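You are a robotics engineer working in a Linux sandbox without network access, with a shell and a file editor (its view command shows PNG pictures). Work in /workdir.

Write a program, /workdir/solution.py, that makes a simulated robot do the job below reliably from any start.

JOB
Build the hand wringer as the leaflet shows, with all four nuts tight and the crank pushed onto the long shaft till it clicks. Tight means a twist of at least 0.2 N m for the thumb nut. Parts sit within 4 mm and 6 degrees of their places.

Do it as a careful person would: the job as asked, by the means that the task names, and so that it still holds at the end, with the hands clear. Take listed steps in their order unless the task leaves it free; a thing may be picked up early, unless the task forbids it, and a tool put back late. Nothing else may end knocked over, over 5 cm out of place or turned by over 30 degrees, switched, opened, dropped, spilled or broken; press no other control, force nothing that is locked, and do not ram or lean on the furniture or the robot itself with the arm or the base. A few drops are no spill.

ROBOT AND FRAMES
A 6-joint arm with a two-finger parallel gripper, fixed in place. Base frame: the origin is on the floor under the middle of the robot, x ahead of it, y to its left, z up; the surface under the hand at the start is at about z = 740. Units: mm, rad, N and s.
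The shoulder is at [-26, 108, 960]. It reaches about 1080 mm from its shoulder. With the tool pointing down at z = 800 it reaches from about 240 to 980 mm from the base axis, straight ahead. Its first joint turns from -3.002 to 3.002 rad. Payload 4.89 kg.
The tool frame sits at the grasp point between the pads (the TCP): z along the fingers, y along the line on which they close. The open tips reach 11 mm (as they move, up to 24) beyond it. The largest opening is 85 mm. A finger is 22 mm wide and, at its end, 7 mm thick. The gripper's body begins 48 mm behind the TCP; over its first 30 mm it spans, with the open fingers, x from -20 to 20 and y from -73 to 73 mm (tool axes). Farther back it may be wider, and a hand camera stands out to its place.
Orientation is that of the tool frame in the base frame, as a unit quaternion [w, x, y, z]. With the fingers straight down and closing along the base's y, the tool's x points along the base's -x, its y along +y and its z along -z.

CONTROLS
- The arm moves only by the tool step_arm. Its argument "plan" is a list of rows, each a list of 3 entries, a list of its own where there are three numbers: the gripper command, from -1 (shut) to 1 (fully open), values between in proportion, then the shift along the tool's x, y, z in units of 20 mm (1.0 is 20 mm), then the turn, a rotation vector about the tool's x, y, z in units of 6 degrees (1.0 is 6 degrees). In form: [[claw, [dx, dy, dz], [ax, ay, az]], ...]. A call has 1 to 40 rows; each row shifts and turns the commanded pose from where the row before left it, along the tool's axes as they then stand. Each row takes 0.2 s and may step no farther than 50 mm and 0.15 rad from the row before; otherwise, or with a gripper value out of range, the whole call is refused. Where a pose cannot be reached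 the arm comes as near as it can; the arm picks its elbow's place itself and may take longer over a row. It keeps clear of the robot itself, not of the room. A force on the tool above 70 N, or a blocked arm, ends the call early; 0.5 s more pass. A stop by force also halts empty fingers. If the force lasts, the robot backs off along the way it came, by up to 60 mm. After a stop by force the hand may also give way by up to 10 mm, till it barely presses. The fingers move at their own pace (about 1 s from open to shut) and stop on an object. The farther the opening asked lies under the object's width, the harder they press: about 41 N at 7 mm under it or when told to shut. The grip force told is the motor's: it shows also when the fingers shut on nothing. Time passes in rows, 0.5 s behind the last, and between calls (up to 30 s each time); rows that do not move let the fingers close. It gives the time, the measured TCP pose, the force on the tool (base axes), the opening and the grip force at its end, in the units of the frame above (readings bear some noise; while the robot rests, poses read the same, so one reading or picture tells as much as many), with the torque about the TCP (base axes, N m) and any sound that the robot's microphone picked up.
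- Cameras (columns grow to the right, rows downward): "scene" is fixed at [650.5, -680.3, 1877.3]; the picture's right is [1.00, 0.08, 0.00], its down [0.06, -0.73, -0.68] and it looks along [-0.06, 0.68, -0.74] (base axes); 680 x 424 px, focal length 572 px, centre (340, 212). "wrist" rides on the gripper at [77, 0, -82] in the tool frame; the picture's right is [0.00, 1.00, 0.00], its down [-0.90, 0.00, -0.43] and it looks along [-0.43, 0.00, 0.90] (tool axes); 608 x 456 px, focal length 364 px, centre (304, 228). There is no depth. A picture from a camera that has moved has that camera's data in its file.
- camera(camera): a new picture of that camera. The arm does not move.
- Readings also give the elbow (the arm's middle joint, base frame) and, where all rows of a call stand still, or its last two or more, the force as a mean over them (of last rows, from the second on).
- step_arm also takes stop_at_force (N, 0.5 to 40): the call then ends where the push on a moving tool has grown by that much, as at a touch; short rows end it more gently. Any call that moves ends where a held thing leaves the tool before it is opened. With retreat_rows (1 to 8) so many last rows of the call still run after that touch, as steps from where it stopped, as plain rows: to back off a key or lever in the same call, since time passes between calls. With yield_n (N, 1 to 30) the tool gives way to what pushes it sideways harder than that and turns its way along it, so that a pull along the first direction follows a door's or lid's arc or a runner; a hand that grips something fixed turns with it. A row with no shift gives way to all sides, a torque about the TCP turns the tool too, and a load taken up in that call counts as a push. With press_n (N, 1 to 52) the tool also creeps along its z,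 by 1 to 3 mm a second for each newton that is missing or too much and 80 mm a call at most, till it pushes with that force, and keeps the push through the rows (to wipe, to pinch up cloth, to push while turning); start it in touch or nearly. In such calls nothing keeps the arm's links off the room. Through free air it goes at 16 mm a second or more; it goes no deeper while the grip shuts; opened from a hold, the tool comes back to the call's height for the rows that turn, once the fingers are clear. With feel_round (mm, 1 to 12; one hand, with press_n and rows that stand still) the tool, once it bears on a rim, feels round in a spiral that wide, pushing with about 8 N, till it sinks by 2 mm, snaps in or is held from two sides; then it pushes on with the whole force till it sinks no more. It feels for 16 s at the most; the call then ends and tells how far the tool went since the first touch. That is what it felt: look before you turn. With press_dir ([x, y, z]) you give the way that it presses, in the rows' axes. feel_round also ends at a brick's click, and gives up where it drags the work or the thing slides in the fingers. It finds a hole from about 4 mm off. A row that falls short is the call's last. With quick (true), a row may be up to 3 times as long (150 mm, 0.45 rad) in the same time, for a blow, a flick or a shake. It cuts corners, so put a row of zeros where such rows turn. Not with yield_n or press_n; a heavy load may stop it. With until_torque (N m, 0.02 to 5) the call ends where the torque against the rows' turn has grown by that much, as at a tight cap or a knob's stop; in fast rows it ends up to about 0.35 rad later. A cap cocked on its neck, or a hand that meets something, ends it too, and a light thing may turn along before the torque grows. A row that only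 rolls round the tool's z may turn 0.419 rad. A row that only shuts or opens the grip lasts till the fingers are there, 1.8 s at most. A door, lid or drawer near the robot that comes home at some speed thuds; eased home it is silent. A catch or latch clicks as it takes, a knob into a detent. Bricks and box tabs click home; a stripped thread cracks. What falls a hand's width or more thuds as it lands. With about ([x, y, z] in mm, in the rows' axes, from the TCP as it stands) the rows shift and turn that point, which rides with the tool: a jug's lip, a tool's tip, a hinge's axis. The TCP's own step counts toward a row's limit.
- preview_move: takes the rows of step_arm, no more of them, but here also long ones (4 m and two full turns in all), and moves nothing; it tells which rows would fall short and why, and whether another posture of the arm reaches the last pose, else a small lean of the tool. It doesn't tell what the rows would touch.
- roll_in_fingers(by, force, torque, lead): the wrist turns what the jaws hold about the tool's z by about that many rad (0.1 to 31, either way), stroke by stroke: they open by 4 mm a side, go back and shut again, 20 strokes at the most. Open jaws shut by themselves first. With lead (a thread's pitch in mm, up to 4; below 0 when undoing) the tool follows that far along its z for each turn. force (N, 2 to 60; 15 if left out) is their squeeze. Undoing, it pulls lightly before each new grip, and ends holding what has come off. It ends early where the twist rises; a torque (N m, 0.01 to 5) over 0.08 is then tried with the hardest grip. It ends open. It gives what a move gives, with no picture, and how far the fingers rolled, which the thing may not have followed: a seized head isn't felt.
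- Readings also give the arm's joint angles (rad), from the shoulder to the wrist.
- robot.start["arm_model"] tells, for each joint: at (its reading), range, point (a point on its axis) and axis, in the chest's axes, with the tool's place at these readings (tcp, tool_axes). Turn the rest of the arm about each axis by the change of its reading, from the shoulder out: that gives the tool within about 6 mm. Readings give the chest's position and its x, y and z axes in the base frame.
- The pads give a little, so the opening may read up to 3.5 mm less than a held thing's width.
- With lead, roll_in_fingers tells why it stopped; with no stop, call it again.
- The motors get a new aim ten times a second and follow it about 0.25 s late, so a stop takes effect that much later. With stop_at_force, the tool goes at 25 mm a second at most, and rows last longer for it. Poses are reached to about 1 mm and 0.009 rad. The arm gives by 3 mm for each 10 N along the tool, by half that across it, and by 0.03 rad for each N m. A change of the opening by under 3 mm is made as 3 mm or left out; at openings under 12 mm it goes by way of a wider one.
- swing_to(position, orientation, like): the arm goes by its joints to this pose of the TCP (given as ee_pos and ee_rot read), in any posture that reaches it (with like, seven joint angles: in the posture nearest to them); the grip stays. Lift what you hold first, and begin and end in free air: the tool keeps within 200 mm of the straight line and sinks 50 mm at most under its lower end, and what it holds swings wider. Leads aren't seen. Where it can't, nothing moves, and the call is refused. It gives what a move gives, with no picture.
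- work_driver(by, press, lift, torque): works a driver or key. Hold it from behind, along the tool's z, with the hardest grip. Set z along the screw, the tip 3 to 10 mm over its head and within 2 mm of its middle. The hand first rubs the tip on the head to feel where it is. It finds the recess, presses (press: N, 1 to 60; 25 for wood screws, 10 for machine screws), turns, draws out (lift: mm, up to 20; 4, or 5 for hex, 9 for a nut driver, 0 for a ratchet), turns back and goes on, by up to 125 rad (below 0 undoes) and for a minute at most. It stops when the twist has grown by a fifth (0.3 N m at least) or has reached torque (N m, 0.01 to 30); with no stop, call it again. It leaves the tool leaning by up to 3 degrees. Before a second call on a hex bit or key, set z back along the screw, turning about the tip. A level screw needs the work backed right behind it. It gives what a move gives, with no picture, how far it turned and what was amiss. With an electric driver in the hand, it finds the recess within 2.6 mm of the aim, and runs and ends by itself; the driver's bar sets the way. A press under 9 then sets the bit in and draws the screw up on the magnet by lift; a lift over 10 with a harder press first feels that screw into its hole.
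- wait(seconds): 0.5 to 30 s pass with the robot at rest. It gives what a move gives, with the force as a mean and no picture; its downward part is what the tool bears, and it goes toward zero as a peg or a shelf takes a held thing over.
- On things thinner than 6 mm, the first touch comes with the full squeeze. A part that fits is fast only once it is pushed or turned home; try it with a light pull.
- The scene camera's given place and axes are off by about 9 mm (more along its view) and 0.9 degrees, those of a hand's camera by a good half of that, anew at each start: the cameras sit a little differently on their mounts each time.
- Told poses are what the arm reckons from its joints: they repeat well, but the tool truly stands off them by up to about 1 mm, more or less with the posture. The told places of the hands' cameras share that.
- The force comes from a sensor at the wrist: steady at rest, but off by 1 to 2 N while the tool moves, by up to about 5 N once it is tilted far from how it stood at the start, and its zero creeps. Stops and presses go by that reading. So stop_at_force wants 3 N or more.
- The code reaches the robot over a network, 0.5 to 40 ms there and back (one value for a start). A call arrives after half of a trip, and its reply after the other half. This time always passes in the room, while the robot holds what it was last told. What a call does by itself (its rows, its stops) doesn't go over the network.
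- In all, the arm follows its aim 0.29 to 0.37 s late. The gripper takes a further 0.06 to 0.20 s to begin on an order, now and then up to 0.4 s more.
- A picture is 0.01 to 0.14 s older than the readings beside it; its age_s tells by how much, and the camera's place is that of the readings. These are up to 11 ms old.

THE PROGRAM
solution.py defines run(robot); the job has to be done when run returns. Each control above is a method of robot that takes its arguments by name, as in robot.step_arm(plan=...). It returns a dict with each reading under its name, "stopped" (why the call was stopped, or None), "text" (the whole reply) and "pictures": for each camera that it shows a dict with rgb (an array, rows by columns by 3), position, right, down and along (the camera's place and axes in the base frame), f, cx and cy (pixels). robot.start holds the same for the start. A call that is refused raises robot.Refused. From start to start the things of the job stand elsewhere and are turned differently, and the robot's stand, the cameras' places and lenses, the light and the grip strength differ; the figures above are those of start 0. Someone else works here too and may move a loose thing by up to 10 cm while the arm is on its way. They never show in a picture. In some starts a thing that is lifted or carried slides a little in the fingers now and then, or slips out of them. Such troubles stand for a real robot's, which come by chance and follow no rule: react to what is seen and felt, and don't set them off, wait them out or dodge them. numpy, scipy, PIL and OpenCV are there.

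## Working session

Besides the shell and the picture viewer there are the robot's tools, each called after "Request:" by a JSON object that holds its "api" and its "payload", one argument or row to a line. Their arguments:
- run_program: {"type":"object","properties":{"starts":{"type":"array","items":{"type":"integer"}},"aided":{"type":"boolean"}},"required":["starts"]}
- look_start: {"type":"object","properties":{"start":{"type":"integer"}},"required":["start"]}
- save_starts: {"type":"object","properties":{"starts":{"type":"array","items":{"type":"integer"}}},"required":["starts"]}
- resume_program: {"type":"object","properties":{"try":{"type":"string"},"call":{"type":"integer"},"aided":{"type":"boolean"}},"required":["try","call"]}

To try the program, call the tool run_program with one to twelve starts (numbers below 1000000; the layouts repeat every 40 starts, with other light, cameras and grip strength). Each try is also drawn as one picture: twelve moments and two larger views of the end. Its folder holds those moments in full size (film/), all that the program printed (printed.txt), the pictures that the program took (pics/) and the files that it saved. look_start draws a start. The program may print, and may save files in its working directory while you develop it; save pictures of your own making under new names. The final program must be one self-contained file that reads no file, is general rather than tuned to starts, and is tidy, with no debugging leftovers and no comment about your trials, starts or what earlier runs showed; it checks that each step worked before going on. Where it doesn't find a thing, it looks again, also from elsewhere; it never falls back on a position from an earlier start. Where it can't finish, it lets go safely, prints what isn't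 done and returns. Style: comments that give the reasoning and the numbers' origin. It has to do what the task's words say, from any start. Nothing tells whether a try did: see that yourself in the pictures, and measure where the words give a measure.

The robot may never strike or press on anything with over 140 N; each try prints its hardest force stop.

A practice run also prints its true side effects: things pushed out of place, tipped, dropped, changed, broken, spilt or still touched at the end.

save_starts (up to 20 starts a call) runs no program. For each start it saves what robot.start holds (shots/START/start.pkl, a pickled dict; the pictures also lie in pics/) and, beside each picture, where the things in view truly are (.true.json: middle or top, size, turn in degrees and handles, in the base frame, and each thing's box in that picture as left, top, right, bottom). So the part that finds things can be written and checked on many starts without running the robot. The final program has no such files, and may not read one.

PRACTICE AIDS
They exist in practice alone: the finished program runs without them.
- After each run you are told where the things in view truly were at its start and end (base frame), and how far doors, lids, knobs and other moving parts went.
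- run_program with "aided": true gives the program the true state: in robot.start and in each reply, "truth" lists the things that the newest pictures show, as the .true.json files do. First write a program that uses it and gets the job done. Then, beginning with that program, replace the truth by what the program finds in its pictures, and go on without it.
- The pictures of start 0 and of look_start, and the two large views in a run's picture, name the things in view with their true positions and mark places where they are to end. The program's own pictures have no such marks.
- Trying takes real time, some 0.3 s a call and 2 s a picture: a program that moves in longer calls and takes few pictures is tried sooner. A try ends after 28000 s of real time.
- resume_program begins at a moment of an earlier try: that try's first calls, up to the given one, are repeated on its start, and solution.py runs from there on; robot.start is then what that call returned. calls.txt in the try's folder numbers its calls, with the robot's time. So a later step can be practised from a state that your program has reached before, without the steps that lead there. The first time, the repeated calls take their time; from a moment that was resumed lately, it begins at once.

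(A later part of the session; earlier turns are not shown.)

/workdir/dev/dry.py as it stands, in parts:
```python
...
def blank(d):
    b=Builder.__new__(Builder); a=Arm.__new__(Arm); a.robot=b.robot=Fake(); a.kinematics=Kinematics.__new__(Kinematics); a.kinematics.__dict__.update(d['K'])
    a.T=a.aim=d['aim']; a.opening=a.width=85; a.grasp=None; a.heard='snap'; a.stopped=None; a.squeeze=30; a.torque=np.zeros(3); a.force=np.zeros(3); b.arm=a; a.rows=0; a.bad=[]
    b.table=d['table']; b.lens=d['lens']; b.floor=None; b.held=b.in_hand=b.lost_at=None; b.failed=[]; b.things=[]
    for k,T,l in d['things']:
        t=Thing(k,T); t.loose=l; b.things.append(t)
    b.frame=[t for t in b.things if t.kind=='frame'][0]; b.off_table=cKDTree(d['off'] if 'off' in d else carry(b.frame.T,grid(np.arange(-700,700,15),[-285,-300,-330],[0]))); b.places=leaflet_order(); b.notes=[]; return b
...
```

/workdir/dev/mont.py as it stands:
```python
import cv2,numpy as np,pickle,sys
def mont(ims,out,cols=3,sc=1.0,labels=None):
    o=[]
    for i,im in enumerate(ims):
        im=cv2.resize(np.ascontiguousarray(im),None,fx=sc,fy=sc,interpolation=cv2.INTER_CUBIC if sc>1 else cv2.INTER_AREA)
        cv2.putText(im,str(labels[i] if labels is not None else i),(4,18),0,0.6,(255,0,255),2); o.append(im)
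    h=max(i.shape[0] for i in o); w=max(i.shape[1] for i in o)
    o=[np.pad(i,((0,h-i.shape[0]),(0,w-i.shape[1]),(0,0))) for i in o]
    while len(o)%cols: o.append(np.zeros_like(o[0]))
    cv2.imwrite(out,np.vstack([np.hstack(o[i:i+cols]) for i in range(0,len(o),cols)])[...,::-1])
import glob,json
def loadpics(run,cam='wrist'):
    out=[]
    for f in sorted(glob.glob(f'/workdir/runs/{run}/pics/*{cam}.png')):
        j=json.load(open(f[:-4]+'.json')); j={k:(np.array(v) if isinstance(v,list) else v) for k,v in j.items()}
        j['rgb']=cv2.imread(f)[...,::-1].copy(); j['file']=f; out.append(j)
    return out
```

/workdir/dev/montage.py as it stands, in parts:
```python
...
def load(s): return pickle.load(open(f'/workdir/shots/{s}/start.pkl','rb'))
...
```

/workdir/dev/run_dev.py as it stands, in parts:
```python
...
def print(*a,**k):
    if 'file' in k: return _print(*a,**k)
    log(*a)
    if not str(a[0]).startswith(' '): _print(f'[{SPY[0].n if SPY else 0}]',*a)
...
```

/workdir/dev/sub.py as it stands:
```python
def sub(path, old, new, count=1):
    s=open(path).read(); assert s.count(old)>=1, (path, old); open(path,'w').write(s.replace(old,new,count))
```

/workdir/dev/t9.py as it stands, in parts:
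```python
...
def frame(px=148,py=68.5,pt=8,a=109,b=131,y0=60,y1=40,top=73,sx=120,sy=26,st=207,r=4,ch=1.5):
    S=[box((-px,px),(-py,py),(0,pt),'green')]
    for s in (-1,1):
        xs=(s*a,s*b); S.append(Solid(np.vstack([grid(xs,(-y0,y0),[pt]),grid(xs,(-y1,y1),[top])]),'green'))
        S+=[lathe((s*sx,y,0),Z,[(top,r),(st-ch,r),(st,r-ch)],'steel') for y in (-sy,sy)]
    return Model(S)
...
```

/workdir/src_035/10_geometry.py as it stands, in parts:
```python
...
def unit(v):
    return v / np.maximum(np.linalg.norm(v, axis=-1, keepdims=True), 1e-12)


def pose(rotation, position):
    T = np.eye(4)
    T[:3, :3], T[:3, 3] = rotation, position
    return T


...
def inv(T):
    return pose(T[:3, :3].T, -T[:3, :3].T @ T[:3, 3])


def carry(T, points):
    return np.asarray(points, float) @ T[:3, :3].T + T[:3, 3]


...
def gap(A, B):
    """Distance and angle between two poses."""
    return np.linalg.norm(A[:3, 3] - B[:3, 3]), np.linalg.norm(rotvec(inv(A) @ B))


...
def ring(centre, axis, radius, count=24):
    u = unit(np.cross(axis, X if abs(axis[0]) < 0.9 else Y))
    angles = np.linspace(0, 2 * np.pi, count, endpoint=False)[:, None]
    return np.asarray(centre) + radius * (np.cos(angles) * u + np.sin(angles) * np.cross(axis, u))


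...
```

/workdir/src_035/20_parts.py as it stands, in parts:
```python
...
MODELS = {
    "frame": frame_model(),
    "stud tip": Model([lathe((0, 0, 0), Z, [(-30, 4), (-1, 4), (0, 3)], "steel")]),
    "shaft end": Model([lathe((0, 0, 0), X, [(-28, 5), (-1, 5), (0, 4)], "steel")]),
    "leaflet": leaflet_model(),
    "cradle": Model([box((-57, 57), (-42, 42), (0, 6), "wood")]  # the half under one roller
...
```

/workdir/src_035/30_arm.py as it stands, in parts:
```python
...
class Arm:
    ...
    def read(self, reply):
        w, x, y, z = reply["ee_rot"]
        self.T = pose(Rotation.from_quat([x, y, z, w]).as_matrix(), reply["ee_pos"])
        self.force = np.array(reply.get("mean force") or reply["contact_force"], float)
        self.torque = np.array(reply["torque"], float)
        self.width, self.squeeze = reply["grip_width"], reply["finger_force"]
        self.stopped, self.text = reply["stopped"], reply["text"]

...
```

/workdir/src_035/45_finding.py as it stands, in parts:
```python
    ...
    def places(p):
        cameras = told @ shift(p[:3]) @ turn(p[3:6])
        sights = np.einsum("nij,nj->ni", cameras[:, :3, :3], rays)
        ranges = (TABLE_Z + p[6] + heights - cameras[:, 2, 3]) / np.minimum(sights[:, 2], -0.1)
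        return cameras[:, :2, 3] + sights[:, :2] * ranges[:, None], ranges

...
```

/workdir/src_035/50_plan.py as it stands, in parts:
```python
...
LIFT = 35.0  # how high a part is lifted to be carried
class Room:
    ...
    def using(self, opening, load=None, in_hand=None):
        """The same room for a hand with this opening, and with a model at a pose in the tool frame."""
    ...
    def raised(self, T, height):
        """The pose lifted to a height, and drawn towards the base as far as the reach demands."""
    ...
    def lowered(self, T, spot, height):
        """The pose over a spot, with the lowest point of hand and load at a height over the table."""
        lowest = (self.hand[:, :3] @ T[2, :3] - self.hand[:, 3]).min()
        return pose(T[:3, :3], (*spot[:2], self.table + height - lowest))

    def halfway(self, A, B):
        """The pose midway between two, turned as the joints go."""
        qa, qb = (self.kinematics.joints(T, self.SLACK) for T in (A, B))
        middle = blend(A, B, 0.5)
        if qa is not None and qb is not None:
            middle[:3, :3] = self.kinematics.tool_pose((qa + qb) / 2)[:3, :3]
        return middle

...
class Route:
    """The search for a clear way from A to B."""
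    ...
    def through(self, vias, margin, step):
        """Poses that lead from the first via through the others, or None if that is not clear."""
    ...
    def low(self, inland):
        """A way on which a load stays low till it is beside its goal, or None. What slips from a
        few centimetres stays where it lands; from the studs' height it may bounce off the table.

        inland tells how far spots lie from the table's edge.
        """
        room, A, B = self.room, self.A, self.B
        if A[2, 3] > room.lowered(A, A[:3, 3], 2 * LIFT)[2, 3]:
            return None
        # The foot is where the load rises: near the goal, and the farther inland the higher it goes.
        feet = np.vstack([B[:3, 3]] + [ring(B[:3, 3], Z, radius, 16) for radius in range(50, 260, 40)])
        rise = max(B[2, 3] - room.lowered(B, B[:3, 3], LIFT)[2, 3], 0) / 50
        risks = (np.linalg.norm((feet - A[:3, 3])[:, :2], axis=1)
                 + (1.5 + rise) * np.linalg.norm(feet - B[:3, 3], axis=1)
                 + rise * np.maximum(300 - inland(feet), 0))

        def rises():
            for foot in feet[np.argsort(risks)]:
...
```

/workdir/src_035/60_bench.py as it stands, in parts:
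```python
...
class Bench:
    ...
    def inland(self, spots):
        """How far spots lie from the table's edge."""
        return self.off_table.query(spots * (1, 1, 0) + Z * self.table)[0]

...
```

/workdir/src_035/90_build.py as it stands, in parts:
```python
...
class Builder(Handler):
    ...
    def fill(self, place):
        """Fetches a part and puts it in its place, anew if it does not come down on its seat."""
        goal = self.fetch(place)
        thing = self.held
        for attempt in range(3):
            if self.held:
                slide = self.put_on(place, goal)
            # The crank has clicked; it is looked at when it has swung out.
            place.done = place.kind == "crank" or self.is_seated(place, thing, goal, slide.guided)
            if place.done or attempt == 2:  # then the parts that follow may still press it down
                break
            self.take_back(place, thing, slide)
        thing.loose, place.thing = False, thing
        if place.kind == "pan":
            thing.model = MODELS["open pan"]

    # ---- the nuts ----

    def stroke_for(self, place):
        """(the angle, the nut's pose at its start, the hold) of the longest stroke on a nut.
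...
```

```bash
cd /workdir && cat dev/dry.py && cat dev/lib.py | head -60 && cat dev/sub.py && ls layouts | head -50
```

```text
"""Planner dry run: ideal robot, no pictures.  usage: dry.py state0.pkl ..."""
from lib import *
import os,traceback
class Fake:
    class Refused(Exception): pass
def blank(d):
    b=Builder.__new__(Builder); a=Arm.__new__(Arm); a.robot=b.robot=Fake(); a.kinematics=Kinematics.__new__(Kinematics); a.kinematics.__dict__.update(d['K'])
    a.T=a.aim=d['aim']; a.opening=a.width=85; a.grasp=None; a.heard='snap'; a.stopped=None; a.squeeze=30; a.torque=np.zeros(3); a.force=np.zeros(3); b.arm=a; a.rows=0; a.bad=[]
    b.table=d['table']; b.lens=d['lens']; b.floor=None; b.held=b.in_hand=b.lost_at=None; b.failed=[]; b.things=[]
    for k,T,l in d['things']:
        t=Thing(k,T); t.loose=l; b.things.append(t)
    b.frame=[t for t in b.things if t.kind=='frame'][0]; b.off_table=cKDTree(d['off'] if 'off' in d else carry(b.frame.T,grid(np.arange(-700,700,15),[-285,-300,-330],[0]))); b.places=leaflet_order(); b.notes=[]; return b
def follow(self,poses,**k):
    for A,B in zip([self.aim]+poses,poses):
        d,ang=gap(A,B); st=inv(A)@B; roll=d<1e-6 and np.linalg.norm(rotvec(st)[:2])<1e-8
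        if d>50 or ang>(0.419 if roll else 0.15): self.bad.append(f'row {d:.0f} {ang:.2f}')
        if self.kinematics.joints(B,0.09) is None: self.bad.append('reach '+'/'.join(f.name for f in traceback.extract_stack()[-5:-1])+str(np.round(self.kinematics.joints(B,0.5),2) if self.kinematics.joints(B,0.5) is not None else ''))
    self.rows+=len(poses)+3; self.T=self.aim=poses[-1]; self.heard='snap'; self.width=self.opening if self.opening>self.hw else self.hw
    self.stopped='torque' if k.get('until_torque') and self.opening==0 else None
    return True
Arm.follow=follow; Arm.hw=0
def picture(self):
    if self.held: self.held.T=self.arm.T@self.in_hand
Bench.picture=picture; Bench.shows=lambda s,v,t:unit((s.arm.T@s.lens)[:3,3]-t.middle)[2]>0.55; Bench.check_way_up=lambda *a:None; Bench.review=lambda s,v:None; Handler.measure=lambda s,v:None
import lib; lib.fit=lambda m,T,*a,**k:(T,0.9)
_take=Handler.take
def take(self,thing,T,hold):
    self.arm.hw=hold.width
    if hold.cost>0.45: self.notes.append(f'{thing.kind}:{np.degrees(hold.lean):.0f}°')
    return _take(self,thing,T,hold)
Handler.take=take
_sd=Handler.set_down
def set_down(self,spot):
    self.notes.append(f'MOVE {self.held.kind}'); _sd(self,spot)
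Handler.set_down=set_down
_sf=Builder.stroke_for
def stroke_for(self,place):
    r=_sf(self,place); self.arm.hw=24; n=f'span{np.degrees(r[0]):.0f}/{np.degrees(r[2].lean):.0f}'
    if r[2].lean or r[0]<rad(200): self.notes+=[n]*(n not in self.notes)
    return r
Builder.stroke_for=stroke_for
_low=Route.low; STAT=[]
def low(self,inland):
    t=time.process_time(); r=_low(self,inland); A,B=self.A,self.B; room=self.room
    if A[2,3]<=room.lowered(A,A[:3,3],70)[2,3]:
        if r is None: STAT.append(f'NOLOW({time.process_time()-t:.0f}s)')
        else:
            h=np.array([T[2,3]-room.lowered(T,T[:3,3],0)[2,3] for T in r+[B]]); lowr=int((h<80).sum()); foot=(r+[B])[max(lowr-1,0)]
            STAT.append(f'{lowr}/{len(h)-lowr}:{np.linalg.norm((foot-B)[:2,3]):.0f}e{inland(foot[:3,3]):.0f}'+(f'({time.process_time()-t:.0f}s)' if time.process_time()-t>1 else ''))
    return r
Route.low=low
Builder.survey=lambda s:None
def tighten(self,nuts):
    for _ in range(2): [self.screw(p,1.75,True) for p in nuts]
    self.tight=True
Builder.tighten=tighten
def dry(d,name,prepare=None):
    b=blank(d); t=time.process_time()
    if prepare: prepare(b)
    Builder.persist=lambda s,f,*a:f(*a)
    try: b.build(); b.withdraw(); r='ok'
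    except Trouble as e: r='FAIL '+str(e)
    print(name,r,b.notes,set(b.arm.bad) or '','rows',b.arm.rows,'cpu',round(time.process_time()-t),*(STAT if os.environ.get('V') else [x for x in STAT if '(' in x]),flush=True); STAT.clear(); return b
if __name__=='__main__':
    for f in sys.argv[1:]: dry(pickle.load(open(f,'rb')),f.split('/')[-2] if 'state' in f else f)
import glob,pickle,sys,time,json
sys.path.insert(0,'/workdir/dev')
for f in sorted(glob.glob('/workdir/src/*.py')):
    exec(compile(open(f).read(),f,'exec'))
from mont import mont
np.set_printoptions(precision=2,suppress=True,linewidth=170)
SURVEYS=[0,3,4,6,12,13,16,26,29,30,34,37]
def load_survey(s):
    d=pickle.load(open(f'/workdir/runs/010_start{s}/survey.pkl','rb'))
    mount=Mount(); vs=[]
    for v in d['views']:
        T=v['told']
        pic=dict(rgb=v['rgb'],right=T[:3,0],down=T[:3,1],along=T[:3,2],position=T[:3,3],f=None,cx=304,cy=228)
        st=pickle.load(open(f'/workdir/shots/{s}/start.pkl','rb')) if not vs else st
        w=st['pictures']['wrist']; pic.update(f=w['f'],cx=w['cx'],cy=w['cy'])
        vs.append(View(pic,mount,v['tool'],v['opening']))
    return d['F'],vs,mount,st
def truth(s):
    out={}
    for c in ('scene','wrist'):
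        j=json.load(open(f'/workdir/shots/{s}/pics/000_{c}.true.json'))
        yield j
NAMES={'lower bearing block':'lower block','middle bearing block':'middle block','upper bearing block':'upper block','rubber buffer':'buffer','thumb nut':'nut','drip pan':'pan','wringer crank':'crank'}
def true_things(s):
    out=[]
    for j in truth(s):
        for t in j['things']:
            k=NAMES.get(t['name'],t['name'])
            if any(o[0]==k and np.linalg.norm(o[1]-t['centre'])<5 for o in out): continue
            out.append((k,np.array(t['centre']),t['yaw']))
    return out
def true_pose(k,c,yaw):
    if k in BLOCKS: return flat(c[0],c[1],740,rad(yaw+90))
    if k in ROLLERS: return flat(c[0],c[1],768,rad(yaw+90))
    return flat(c[0],c[1],740,rad(yaw))
def scatter(groups,pairs,out,lim):
    cols=[(255,0,0),(0,160,0),(0,0,255),(200,140,0),(200,0,200),(0,170,170),(0,0,0),(130,130,130),(120,60,0),(255,120,120)]
    ims=[]
    for a,b in pairs:
        im=np.full((600,600,3),255,np.uint8)
        f=lambda x,y:(int((x-lim[a][0])/(lim[a][1]-lim[a][0])*600),int(600-(y-lim[b][0])/(lim[b][1]-lim[b][0])*600))
        for g in np.arange(-3,3.1,0.5):
            cv2.line(im,f(g,-9),f(g,9),(225,225,225) if g else (150,150,150)); cv2.line(im,f(-9,g),f(9,g),(225,225,225) if g else (150,150,150))
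            cv2.putText(im,str(g),(f(g,0)[0],595),0,0.4,(0,0,0)); cv2.putText(im,str(g),(2,f(0,g)[1]),0,0.4,(0,0,0))
        for i,(k,r) in enumerate(groups.items()):
            cv2.putText(im,k,(470,15+14*i),0,0.45,cols[i%10])
            for p in r: cv2.circle(im,f(p[a],p[b]),2,cols[i%10],-1)
        ims.append(im)
    mont(ims,out,len(ims))
def overlay(view,things,sc=2,others=()):
    im=cv2.resize(view.rgb,None,fx=sc,fy=sc,interpolation=cv2.INTER_CUBIC)
    for th in things:
        c=Contour(th.model,th.T,view,[o for o in others if o is not th],0.3)
        if len(c.place):
            sure=c.pull(th.T,0.25)[1]
            for p,q in zip(c.pixels,sure):
                cv2.circle(im,tuple(np.round(((p+0.5)*sc-0.5)*16).astype(int)),12,(0,255,255) if q>0.4 else (255,0,255),-1,cv2.LINE_AA,4)
    return im
def closeups():
    x,S=pickle.load(open('/workdir/dev/ba0.pkl','rb')); m=Mount(); m.error=shift(x[:3])@turn(x[3:6])
def sub(path, old, new, count=1):
    s=open(path).read(); assert s.count(old)>=1, (path, old); open(path,'w').write(s.replace(old,new,count))
0.pkl
12.pkl
13.pkl
16.pkl
26.pkl
29.pkl
3.pkl
30.pkl
34.pkl
37.pkl
4.pkl
6.pkl
t0.pkl
t1.pkl
t10.pkl
t11.pkl
t12.pkl
t13.pkl
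t14.pkl
t15.pkl
t16.pkl
t17.pkl
t18.pkl
t19.pkl
t2.pkl
t20.pkl
t21.pkl
t22.pkl
t23.pkl
t24.pkl
t25.pkl
t26.pkl
t27.pkl
t28.pkl
t29.pkl
t3.pkl
t30.pkl
t31.pkl
t32.pkl
t33.pkl
t34.pkl
t35.pkl
t36.pkl
t37.pkl
t38.pkl
t39.pkl
t4.pkl
t5.pkl
t6.pkl
t7.pkl
```

```bash
cd /workdir/dev && export OMP_NUM_THREADS=1 OPENBLAS_NUM_THREADS=1 && python - <<'E'
from sub import sub
sub('../src/90_build.py','''        if place.kind == "pan":
            thing.model = MODELS["open pan"]
''','''        if place.kind == "pan":
            thing.model = MODELS["open pan"]
        if place.kind == "top bar" and place.done:  # at this height it has a close stack under it
            for below in self.places[1:self.places.index(place)]:
                below.done = True
''')
E
cat > t50.py <<'E'
from dry import *
C=pickle.load(open('nolow.pkl','rb'))
for n,d in enumerate(C):
    b=blank(d); b.held=b.things[d['held']]; b.in_hand=d['in_hand']
    room=b.room().using(d['width'],b.held.model,b.in_hand)
    r=Route(room,d['aim'],d['B']); Fi=inv(b.frame.T)
    A,B=d['aim'],d['B']
    # feet
    feet = np.vstack([B[:3, 3]] + [ring(B[:3, 3], Z, radius, 16) for radius in range(50, 260, 40)])
    ok=[]
    for foot in feet:
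        for height in (LIFT,2*LIFT):
            bottom = room.lowered(B, foot, height)
            top = pose(B[:3, :3], (*foot[:2], max(bottom[2, 3], B[2, 3])))
            if r.through([bottom, top, B], 10, 36) is not None: ok.append(carry(Fi,foot)[:2]); break
    ok=np.array(ok).reshape(-1,2)
    print(n,b.held.kind,np.round(carry(Fi,A[:3,3])),np.round(carry(Fi,B[:3,3])),'turn',round(np.degrees(gap(A,B)[1])),'base',np.round(carry(Fi,b.arm.kinematics.base)[:2]),'feet',len(ok),ok.min(0,initial=999).round(),ok.max(0,initial=-999).round(),flush=True)
E
python t50.py
```

```text
0 pan [339. 139.  68.] [ 17.  49. 116.] turn 52 base [-157. -743.] feet 3 [18. 95.] [ 37. 138.]
1 lower block [174.  15.  55.] [ 225. -100.   55.] turn 0 base [-157. -743.] feet 67 [  -6. -350.] [475.  57.]
2 nut [235.  -5.  63.] [-120.   61.  252.] turn 37 base [-157. -743.] feet 30 [-370. -189.] [ 57. 126.]
3 nut [146. 152.  63.] [-120.   -1.  258.] turn 24 base [-157. -743.] feet 49 [-370. -251.] [111. 176.]
4 buffer [ 253. -208.   63.] [-120.   30.  252.] turn 59 base [-157. -693.] feet 53 [-370. -220.] [ 74. 178.]
5 nut [ 482. -176.   63.] [-120.   61.  252.] turn 59 base [-157. -693.] feet 41 [-370. -189.] [ 74. 181.]
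6 middle block [-181. -227.   81.] [120.  32. 270.] turn 91 base [ 212. -643.] feet 56 [ -75. -218.] [370. 227.]
7 nut [ 166. -207.   63.] [-137.   56.  252.] turn 45 base [ 212. -643.] feet 36 [-368. -194.] [ 93. 206.]
8 nut [200. -32.  63.] [-137.    4.  252.] turn 0 base [ 212. -643.] feet 41 [-368. -246.] [ 94. 183.]
9 top bar [-168.   82.   62.] [-65.   0. 252.] turn 95 base [-347. -530.] feet 43 [-297. -250.] [167. 232.]
10 nut [ 135. -161.   63.] [-102.   56.  252.] turn 35 base [-347. -530.] feet 52 [-352. -194.] [128. 251.]
11 nut [233.  20.  63.] [-102.    4.  252.] turn 34 base [-347. -530.] feet 50 [-352. -246.] [ 76. 236.]
12 nut [112. 120.  63.] [-120.    4.  255.] turn 55 base [  -3. -794.] feet 32 [-370. -246.] [74. 68.]
13 buffer [  87. -153.   63.] [-120.   30.  252.] turn 23 base [  -2. -696.] feet 52 [-370. -220.] [ 73. 180.]
14 middle block [-120.  103.   81.] [120.  32. 270.] turn 46 base [-106. -792.] feet 24 [ -57. -218.] [351.  -2.]
15 middle block [156. 112.  81.] [-120.   32.  270.] turn 5 base [-104. -745.] feet 40 [-370. -218.] [ 58. 124.]
16 middle block [-325.  100.   81.] [120.  32. 270.] turn 5 base [-397. -479.] feet 45 [ -75. -218.] [352. 202.]
17 upper block [ 164. -206.   70.] [-120.   32.  259.] turn 28 base [-397. -479.] feet 50 [-370. -218.] [ 73. 210.]
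18 nut [207.  65.  63.] [-120.    9.  252.] turn 20 base [ -54. -743.] feet 36 [-370. -241.] [ 57. 130.]
19 middle block [ 134. -141.   81.] [-120.   32.  270.] turn 56 base [-295. -579.] feet 59 [-370. -218.] [ 73. 242.]
20 buffer [ 135. -218.   63.] [-120.   30.  252.] turn 58 base [-295. -579.] feet 63 [-370. -220.] [ 73. 260.]
21 nut [200. -60.  63.] [-102.   56.  252.] turn 23 base [-295. -579.] feet 54 [-352. -194.] [128. 266.]
22 upper block [ 84. 193.  82.] [  24. -179.   82.] turn 0 base [ -57. -742.] feet 79 [-226. -410.] [274. -59.]
```

```bash
cd /workdir/dev && export OMP_NUM_THREADS=1 OPENBLAS_NUM_THREADS=1 && cat > t51.py <<'E'
from dry import *
C=pickle.load(open('nolow.pkl','rb'))
for n,d in enumerate(C):
    b=blank(d); b.held=b.things[d['held']]; b.in_hand=d['in_hand']
    room=b.room().using(d['width'],b.held.model,b.in_hand)
    r=Route(room,d['aim'],d['B']); Fi=inv(b.frame.T); inland=b.inland
    A,B=d['aim'],d['B']; self=r; t0=time.process_time()
    feet = np.vstack([B[:3, 3]] + [ring(B[:3, 3], Z, radius, 16) for radius in range(50, 260, 40)])
    rise = max(B[2, 3] - room.lowered(B, B[:3, 3], LIFT)[2, 3], 0) / 50
    risks = (np.linalg.norm((feet - A[:3, 3])[:, :2], axis=1)
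             + (1.5 + rise) * np.linalg.norm(feet - B[:3, 3], axis=1)
             + rise * np.maximum(300 - inland(feet), 0))
    def rises():
        for foot in feet[np.argsort(risks)]:
            for height in (LIFT, 2 * LIFT):
                bottom = room.lowered(B, foot, height)
                top = pose(B[:3, :3], (*foot[:2], max(bottom[2, 3], B[2, 3])))
                poses = self.through([bottom, top, B], 10, 36)
                if poses is not None:
                    yield bottom, height, poses
    res=None
    for k,(bottom, height, poses) in enumerate(rises()):
        start = room.raised(A, A[2, 3] + height - LIFT)
        half = room.halfway(start, bottom)
        aside = np.cross(Z, unit(bottom[:3, 3] - A[:3, 3]))
        bends = [room.lowered(half, half[:3, 3] + aside * offset, height) for offset in (80, -80, 160, -160, 260, -260)]
        for vias in [[]] + [[bend] for bend in bends if inland(bend[:3, 3]) > 90]:
            along = self.through([A, start, *vias, bottom], 10, 22)
            if along is not None: res=(k,np.round(carry(Fi,bottom[:3,3])),len(vias)); break
        if res: break
    print(n,b.held.kind,np.round(carry(Fi,A[:3,3])),np.round(carry(Fi,B[:3,3])),'clrA',round(r.ends[0][1]),res,'inl',inland(carry(b.frame.T,[(0,-100,0),(0,-160,0),(0,-220,0)])).round(),round(time.process_time()-t0,1),flush=True)
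E
python t51.py
```

```text
0 pan [339. 139.  68.] [ 17.  49. 116.] clrA 30 None inl [185. 125.  65.] 1.5
1 lower block [174.  15.  55.] [ 225. -100.   55.] clrA 10 None inl [185. 125.  65.] 4.0
2 nut [235.  -5.  63.] [-120.   61.  252.] clrA 30 (25, array([ 28., -88.,  64.]), 1) inl [185. 125.  65.] 1.2
3 nut [146. 152.  63.] [-120.   -1.  258.] clrA 30 (55, array([111., -97.,  64.]), 1) inl [185. 125.  65.] 3.5
4 buffer [ 253. -208.   63.] [-120.   30.  252.] clrA 30 (28, array([-28., -62.,  99.]), 0) inl [185. 125.  65.] 3.3
5 nut [ 482. -176.   63.] [-120.   61.  252.] clrA 30 (33, array([-241.,  181.,   99.]), 1) inl [185. 125.  65.] 3.6
6 middle block [-181. -227.   81.] [120.  32. 270.] clrA 30 (31, array([241., -17., 117.]), 1) inl [185. 125.  65.] 3.8
7 nut [ 166. -207.   63.] [-137.   56.  252.] clrA 30 (28, array([-18., 178.,  64.]), 1) inl [185. 125.  65.] 2.6
8 nut [200. -32.  63.] [-137.    4.  252.] clrA 18 (24, array([ 10., 154.,  99.]), 1) inl [185. 125.  65.] 1.5
9 top bar [-168.   82.   62.] [-65.   0. 252.] clrA 16 (41, array([-184., -121.,   63.]), 1) inl [185. 125.  65.] 4.8
10 nut [ 135. -161.   63.] [-102.   56.  252.] clrA 30 (36, array([ 17., 177.,  64.]), 1) inl [185. 125.  65.] 4.3
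11 nut [233.  20.  63.] [-102.    4.  252.] clrA 9 (68, array([  47., -143.,   64.]), 1) inl [185. 125.  65.] 3.3
12 nut [112. 120.  63.] [-120.    4.  255.] clrA 19 None inl [185. 125.  65.] 3.8
13 buffer [  87. -153.   63.] [-120.   30.  252.] clrA 30 (24, array([-241.,   78.,   99.]), 1) inl [185. 125.  65.] 2.2
14 middle block [-120.  103.   81.] [120.  32. 270.] clrA 18 None inl [185. 125.  65.] 2.4
15 middle block [156. 112.  81.] [-120.   32.  270.] clrA 7 (50, array([  29., -116.,   82.]), 1) inl [185. 125.  65.] 1.9
16 middle block [-325.  100.   81.] [120.  32. 270.] clrA 30 (39, array([ 71., -88., 117.]), 1) inl [185. 125.  65.] 3.3
17 upper block [ 164. -206.   70.] [-120.   32.  259.] clrA 30 (25, array([-240.,  -19.,   71.]), 1) inl [185. 125.  65.] 3.1
18 nut [207.  65.  63.] [-120.    9.  252.] clrA 28 (48, array([  29., -139.,   99.]), 1) inl [185. 125.  65.] 2.7
19 middle block [ 134. -141.   81.] [-120.   32.  270.] clrA 27 (33, array([-240.,  -19.,  117.]), 1) inl [185. 125.  65.] 3.3
20 buffer [ 135. -218.   63.] [-120.   30.  252.] clrA 30 (24, array([-240.,   79.,   99.]), 1) inl [185. 125.  65.] 2.6
21 nut [200. -60.  63.] [-102.   56.  252.] clrA 17 (58, array([128., 154.,  64.]), 1) inl [185. 125.  65.] 3.6
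22 upper block [ 84. 193.  82.] [  24. -179.   82.] clrA 30 (55, array([ 144., -129.,   83.]), 1) inl [185. 125.  65.] 3.3
```

```bash
cd /workdir/dev && python - <<'E'
from sub import sub
p='../src/50_plan.py'
s=open(p).read()
a=s.index("        # The foot is where the load rises")
s=s[:a]+'''        # The foot is where the load rises: near the goal, and the farther inland the higher it is.
        goal = B[:3, 3]
        feet = np.vstack([goal] + [ring(goal, Z, radius, 16) for radius in range(50, 260, 40)])
        rise = max(B[2, 3] - room.lowered(B, goal, LIFT)[2, 3], 0) / 50
        risks = (np.linalg.norm((feet - A[:3, 3])[:, :2], axis=1)
                 + (1.5 + rise) * np.linalg.norm(feet - goal, axis=1)
                 + rise * np.maximum(300 - inland(feet), 0))
        for foot, height in itertools.product(feet[np.argsort(risks)], (LIFT, 2 * LIFT)):
            start, bottom = room.raised(A, A[2, 3] + height - LIFT), room.lowered(B, foot, height)
            top = pose(B[:3, :3], (*foot[:2], max(bottom[2, 3], B[2, 3])))
            rising = self.through([bottom, top, B], 10, 36)
            if rising is None:
                continue
            half = room.halfway(start, bottom)
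            aside = np.cross(Z, unit(bottom[:3, 3] - A[:3, 3]))
            bends = [room.lowered(half, half[:3, 3] + aside * offset, height)
                     for offset in (80, -80, 160, -160, 260, -260)]
            for vias in [[]] + [[bend] for bend in bends if inland(bend[:3, 3]) > 90]:
                # At 11 cm a second, since what falls rolls on at the hand's pace.
                along = self.through([A, start, *vias, bottom], 10, 22)
                if along is not None:
                    return along + rising
        return None
'''
open(p,'w').write(s)
E
cd /workdir && awk 'length>100 {print FILENAME":"FNR": "length": "$0}' src/*.py
```

```text
src/20_parts.py:48: 101:         solids += [box((side * 40, side * 74.5), (s * 52, s * 55.5), ribs, "green") for s in (-1, 1)]
src/20_parts.py:69: 105:                   lathe(origin, X, [(-135, 4), (-134, 5), (right_end - 1, 5), (right_end, 4)], "steel")])
src/30_arm.py:139: 101:         self.aim, self.doubt = self.T, np.diag(self.NOISE ** 2)  # the commanded pose, its covariance
src/30_arm.py:184: 103:             self.aim, row = min(passed, key=lambda p: np.linalg.norm(twist(p[0], self.T) / self.NOISE))
src/40_vision.py:34: 105:     "grey": lambda red, yellow, light: (red > -0.15) & (yellow < -0.045 - 0.15 * light) & (light < -0.2),
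src/40_vision.py:137: 104:                 self.masks[paint] = np.float32(PAINTS[paint](*np.moveaxis(self.colours, -1, 0)) | glare)
src/40_vision.py:146: 101:             count, labels, stats, centres = cv2.connectedComponentsWithStats(np.uint8(value < level))
src/40_vision.py:149: 103:                 if not 10 <= area <= 2000 or min(x, y, self.size[0] - x - w, self.size[1] - y - h) < 3:
src/45_finding.py:80: 104:         self.offset = steps[2:-2] + 0.25 * (before - after) / np.minimum(before - 2 * at + after, -1e-6)
src/50_plan.py:11: 101:     SLACK = 0.17  # a move may begin beyond the joint limits that plans keep to, even fully stretched
src/50_plan.py:21: 103:         """The same room for a hand with this opening, and with a model at a pose in the tool frame."""
src/50_plan.py:38: 103:         # Pads and load work right at the table, whose height is known far better than a thing's place.
src/50_plan.py:43: 103:             distances = self.tree.query(centres, distance_upper_bound=max(least + radii.max(), 0.1))[0]
src/50_plan.py:60: 102:         """The pose over a spot, with the lowest point of hand and load at a height over the table."""
src/50_plan.py:112: 106:         allowed = [clearance - 1 + 0.1 * np.linalg.norm((T - end)[:3, 3]) for end, clearance in self.ends]
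src/50_plan.py:127: 107:                 if not all(self.clear(blend(poses[-1], T, (i + 1) / count), margin) for i in range(count)):
src/60_bench.py:91: 104:         for aside, steep, back in sorted(choices, key=lambda c: abs(c[0]) / 20 - c[1] / 10 + c[2] / 50):
src/60_bench.py:131: 101:         """The spots that may not be table: they neither show its grey nor lie between the things."""
src/60_bench.py:134: 101:                     * (2 * sample(view.mask("table"), view.project(spots)[0]) - 1) for view in views)
src/60_bench.py:153: 101:                       (self.frame.T @ shift((-50, 240, 0)), 550, 170), rad(np.arange(-45, 46, 2)), 5)
src/60_bench.py:247: 103:                 paint = painted(thing.model, T, good, self.others(thing))  # unsure in the hand's shade
src/70_holds.py:12: 101:     """The tool's pose in a part's frame, for a grip at a spot with the pads closing along across."""
src/70_holds.py:28: 103:         corners = grid((-11, 11), np.array([-0.5, 0.5]) * (self.opening + 14), [tip_reach(self.width)])
src/70_holds.py:77: 106:                            Hold(wall + along * edge + 14 * Z, side * abs(unit(wall)), PAN_WALL, lean, 3.5,
src/70_holds.py:95: 104:         hold = Hold(Z * (HEIGHT[kind] / 2 + 2), side * X, LENGTH[kind], ground=-99, spare=12, down=down)
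src/70_holds.py:101: 105:         merit = np.minimum(depth, 4) + 0.3 * np.minimum(then, 2) - 0.01 * np.linalg.norm(offsets, axis=1)
src/70_holds.py:155: 101:         first = turn(Z * np.pi / 2) if self.kind == "buffer" else np.eye(4)  # pads between the studs
src/70_holds.py:171: 103:         return [Place(f"{name} {kind}", kind, x) for name, x in (("left", -STUD_X), ("right", STUD_X))]
src/70_holds.py:178: 101:             *pair("middle block"), Place("pressure roller", "pressure roller"), *pair("upper block"),
src/80_choose.py:22: 105:         return (all(opened.is_clear(back(grip, d), hold.margin + d / 12) for d in (0, 15, 35, STAND_OFF))
src/80_choose.py:52: 104:         goals = [goal for goal in place.poses(self.frame.T) if self.can_put(room, place, goal @ hold.T)]
src/80_choose.py:94: 105:         """(thing, its pose, hold, spot) to move a part to where its place's hold gets at it, or None."""
src/80_choose.py:126: 102:                 spots = [] if T is None else self.free_spots(room, kind, T @ turn(X * (after - tilt)))
src/80_choose.py:129: 103:                             not after or any(self.can_take(room, spot, other) for other in following)):
src/80_choose.py:162: 101:         cost = (np.maximum(abs(out - 650) - 150, 0) / 2 + np.maximum(150 - self.inland(spots), 0) / 3
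src/85_handle.py:128: 102:         """After trouble: puts a part that is still held on the table, or strikes off a fallen one."""
src/90_build.py:106: 106:         # The tool stands aside along its x, which brings the nearest stud or pin out of the part's shade.
src/90_build.py:220: 104:             free = [all(room.is_clear(up(seat @ turn(-Z * i * step) @ hold.T, h), 1.5) for h in (0, 30))
src/90_build.py:222: 102:             for first in range(72):  # 285 degrees at most, which the wrist can turn without unwinding
src/90_build.py:243: 102:         # in fast rows, and counts from the call's start; so a firm stroke is slow, and one call long.
src/90_build.py:299: 103:             T, score = best_of(fit(crank.model, seat @ turn(X * angle), views, self.others(crank), 4.0,
src/90_build.py:300: 103:                                    (3, 2, 2, 0.2, 0.02, 0.02)) for angle in rad(np.arange(0, 360, 12)))
src/90_build.py:318: 103:             hold = pose(self.frame.T[:3, :3], (0, 0, 0)) @ Hold(np.zeros(3), side * Y, 21, lean, -20).T
src/90_build.py:366: 102:         """Lets go of what is held, on the table or else on what lies below, and takes the hand up."""
```

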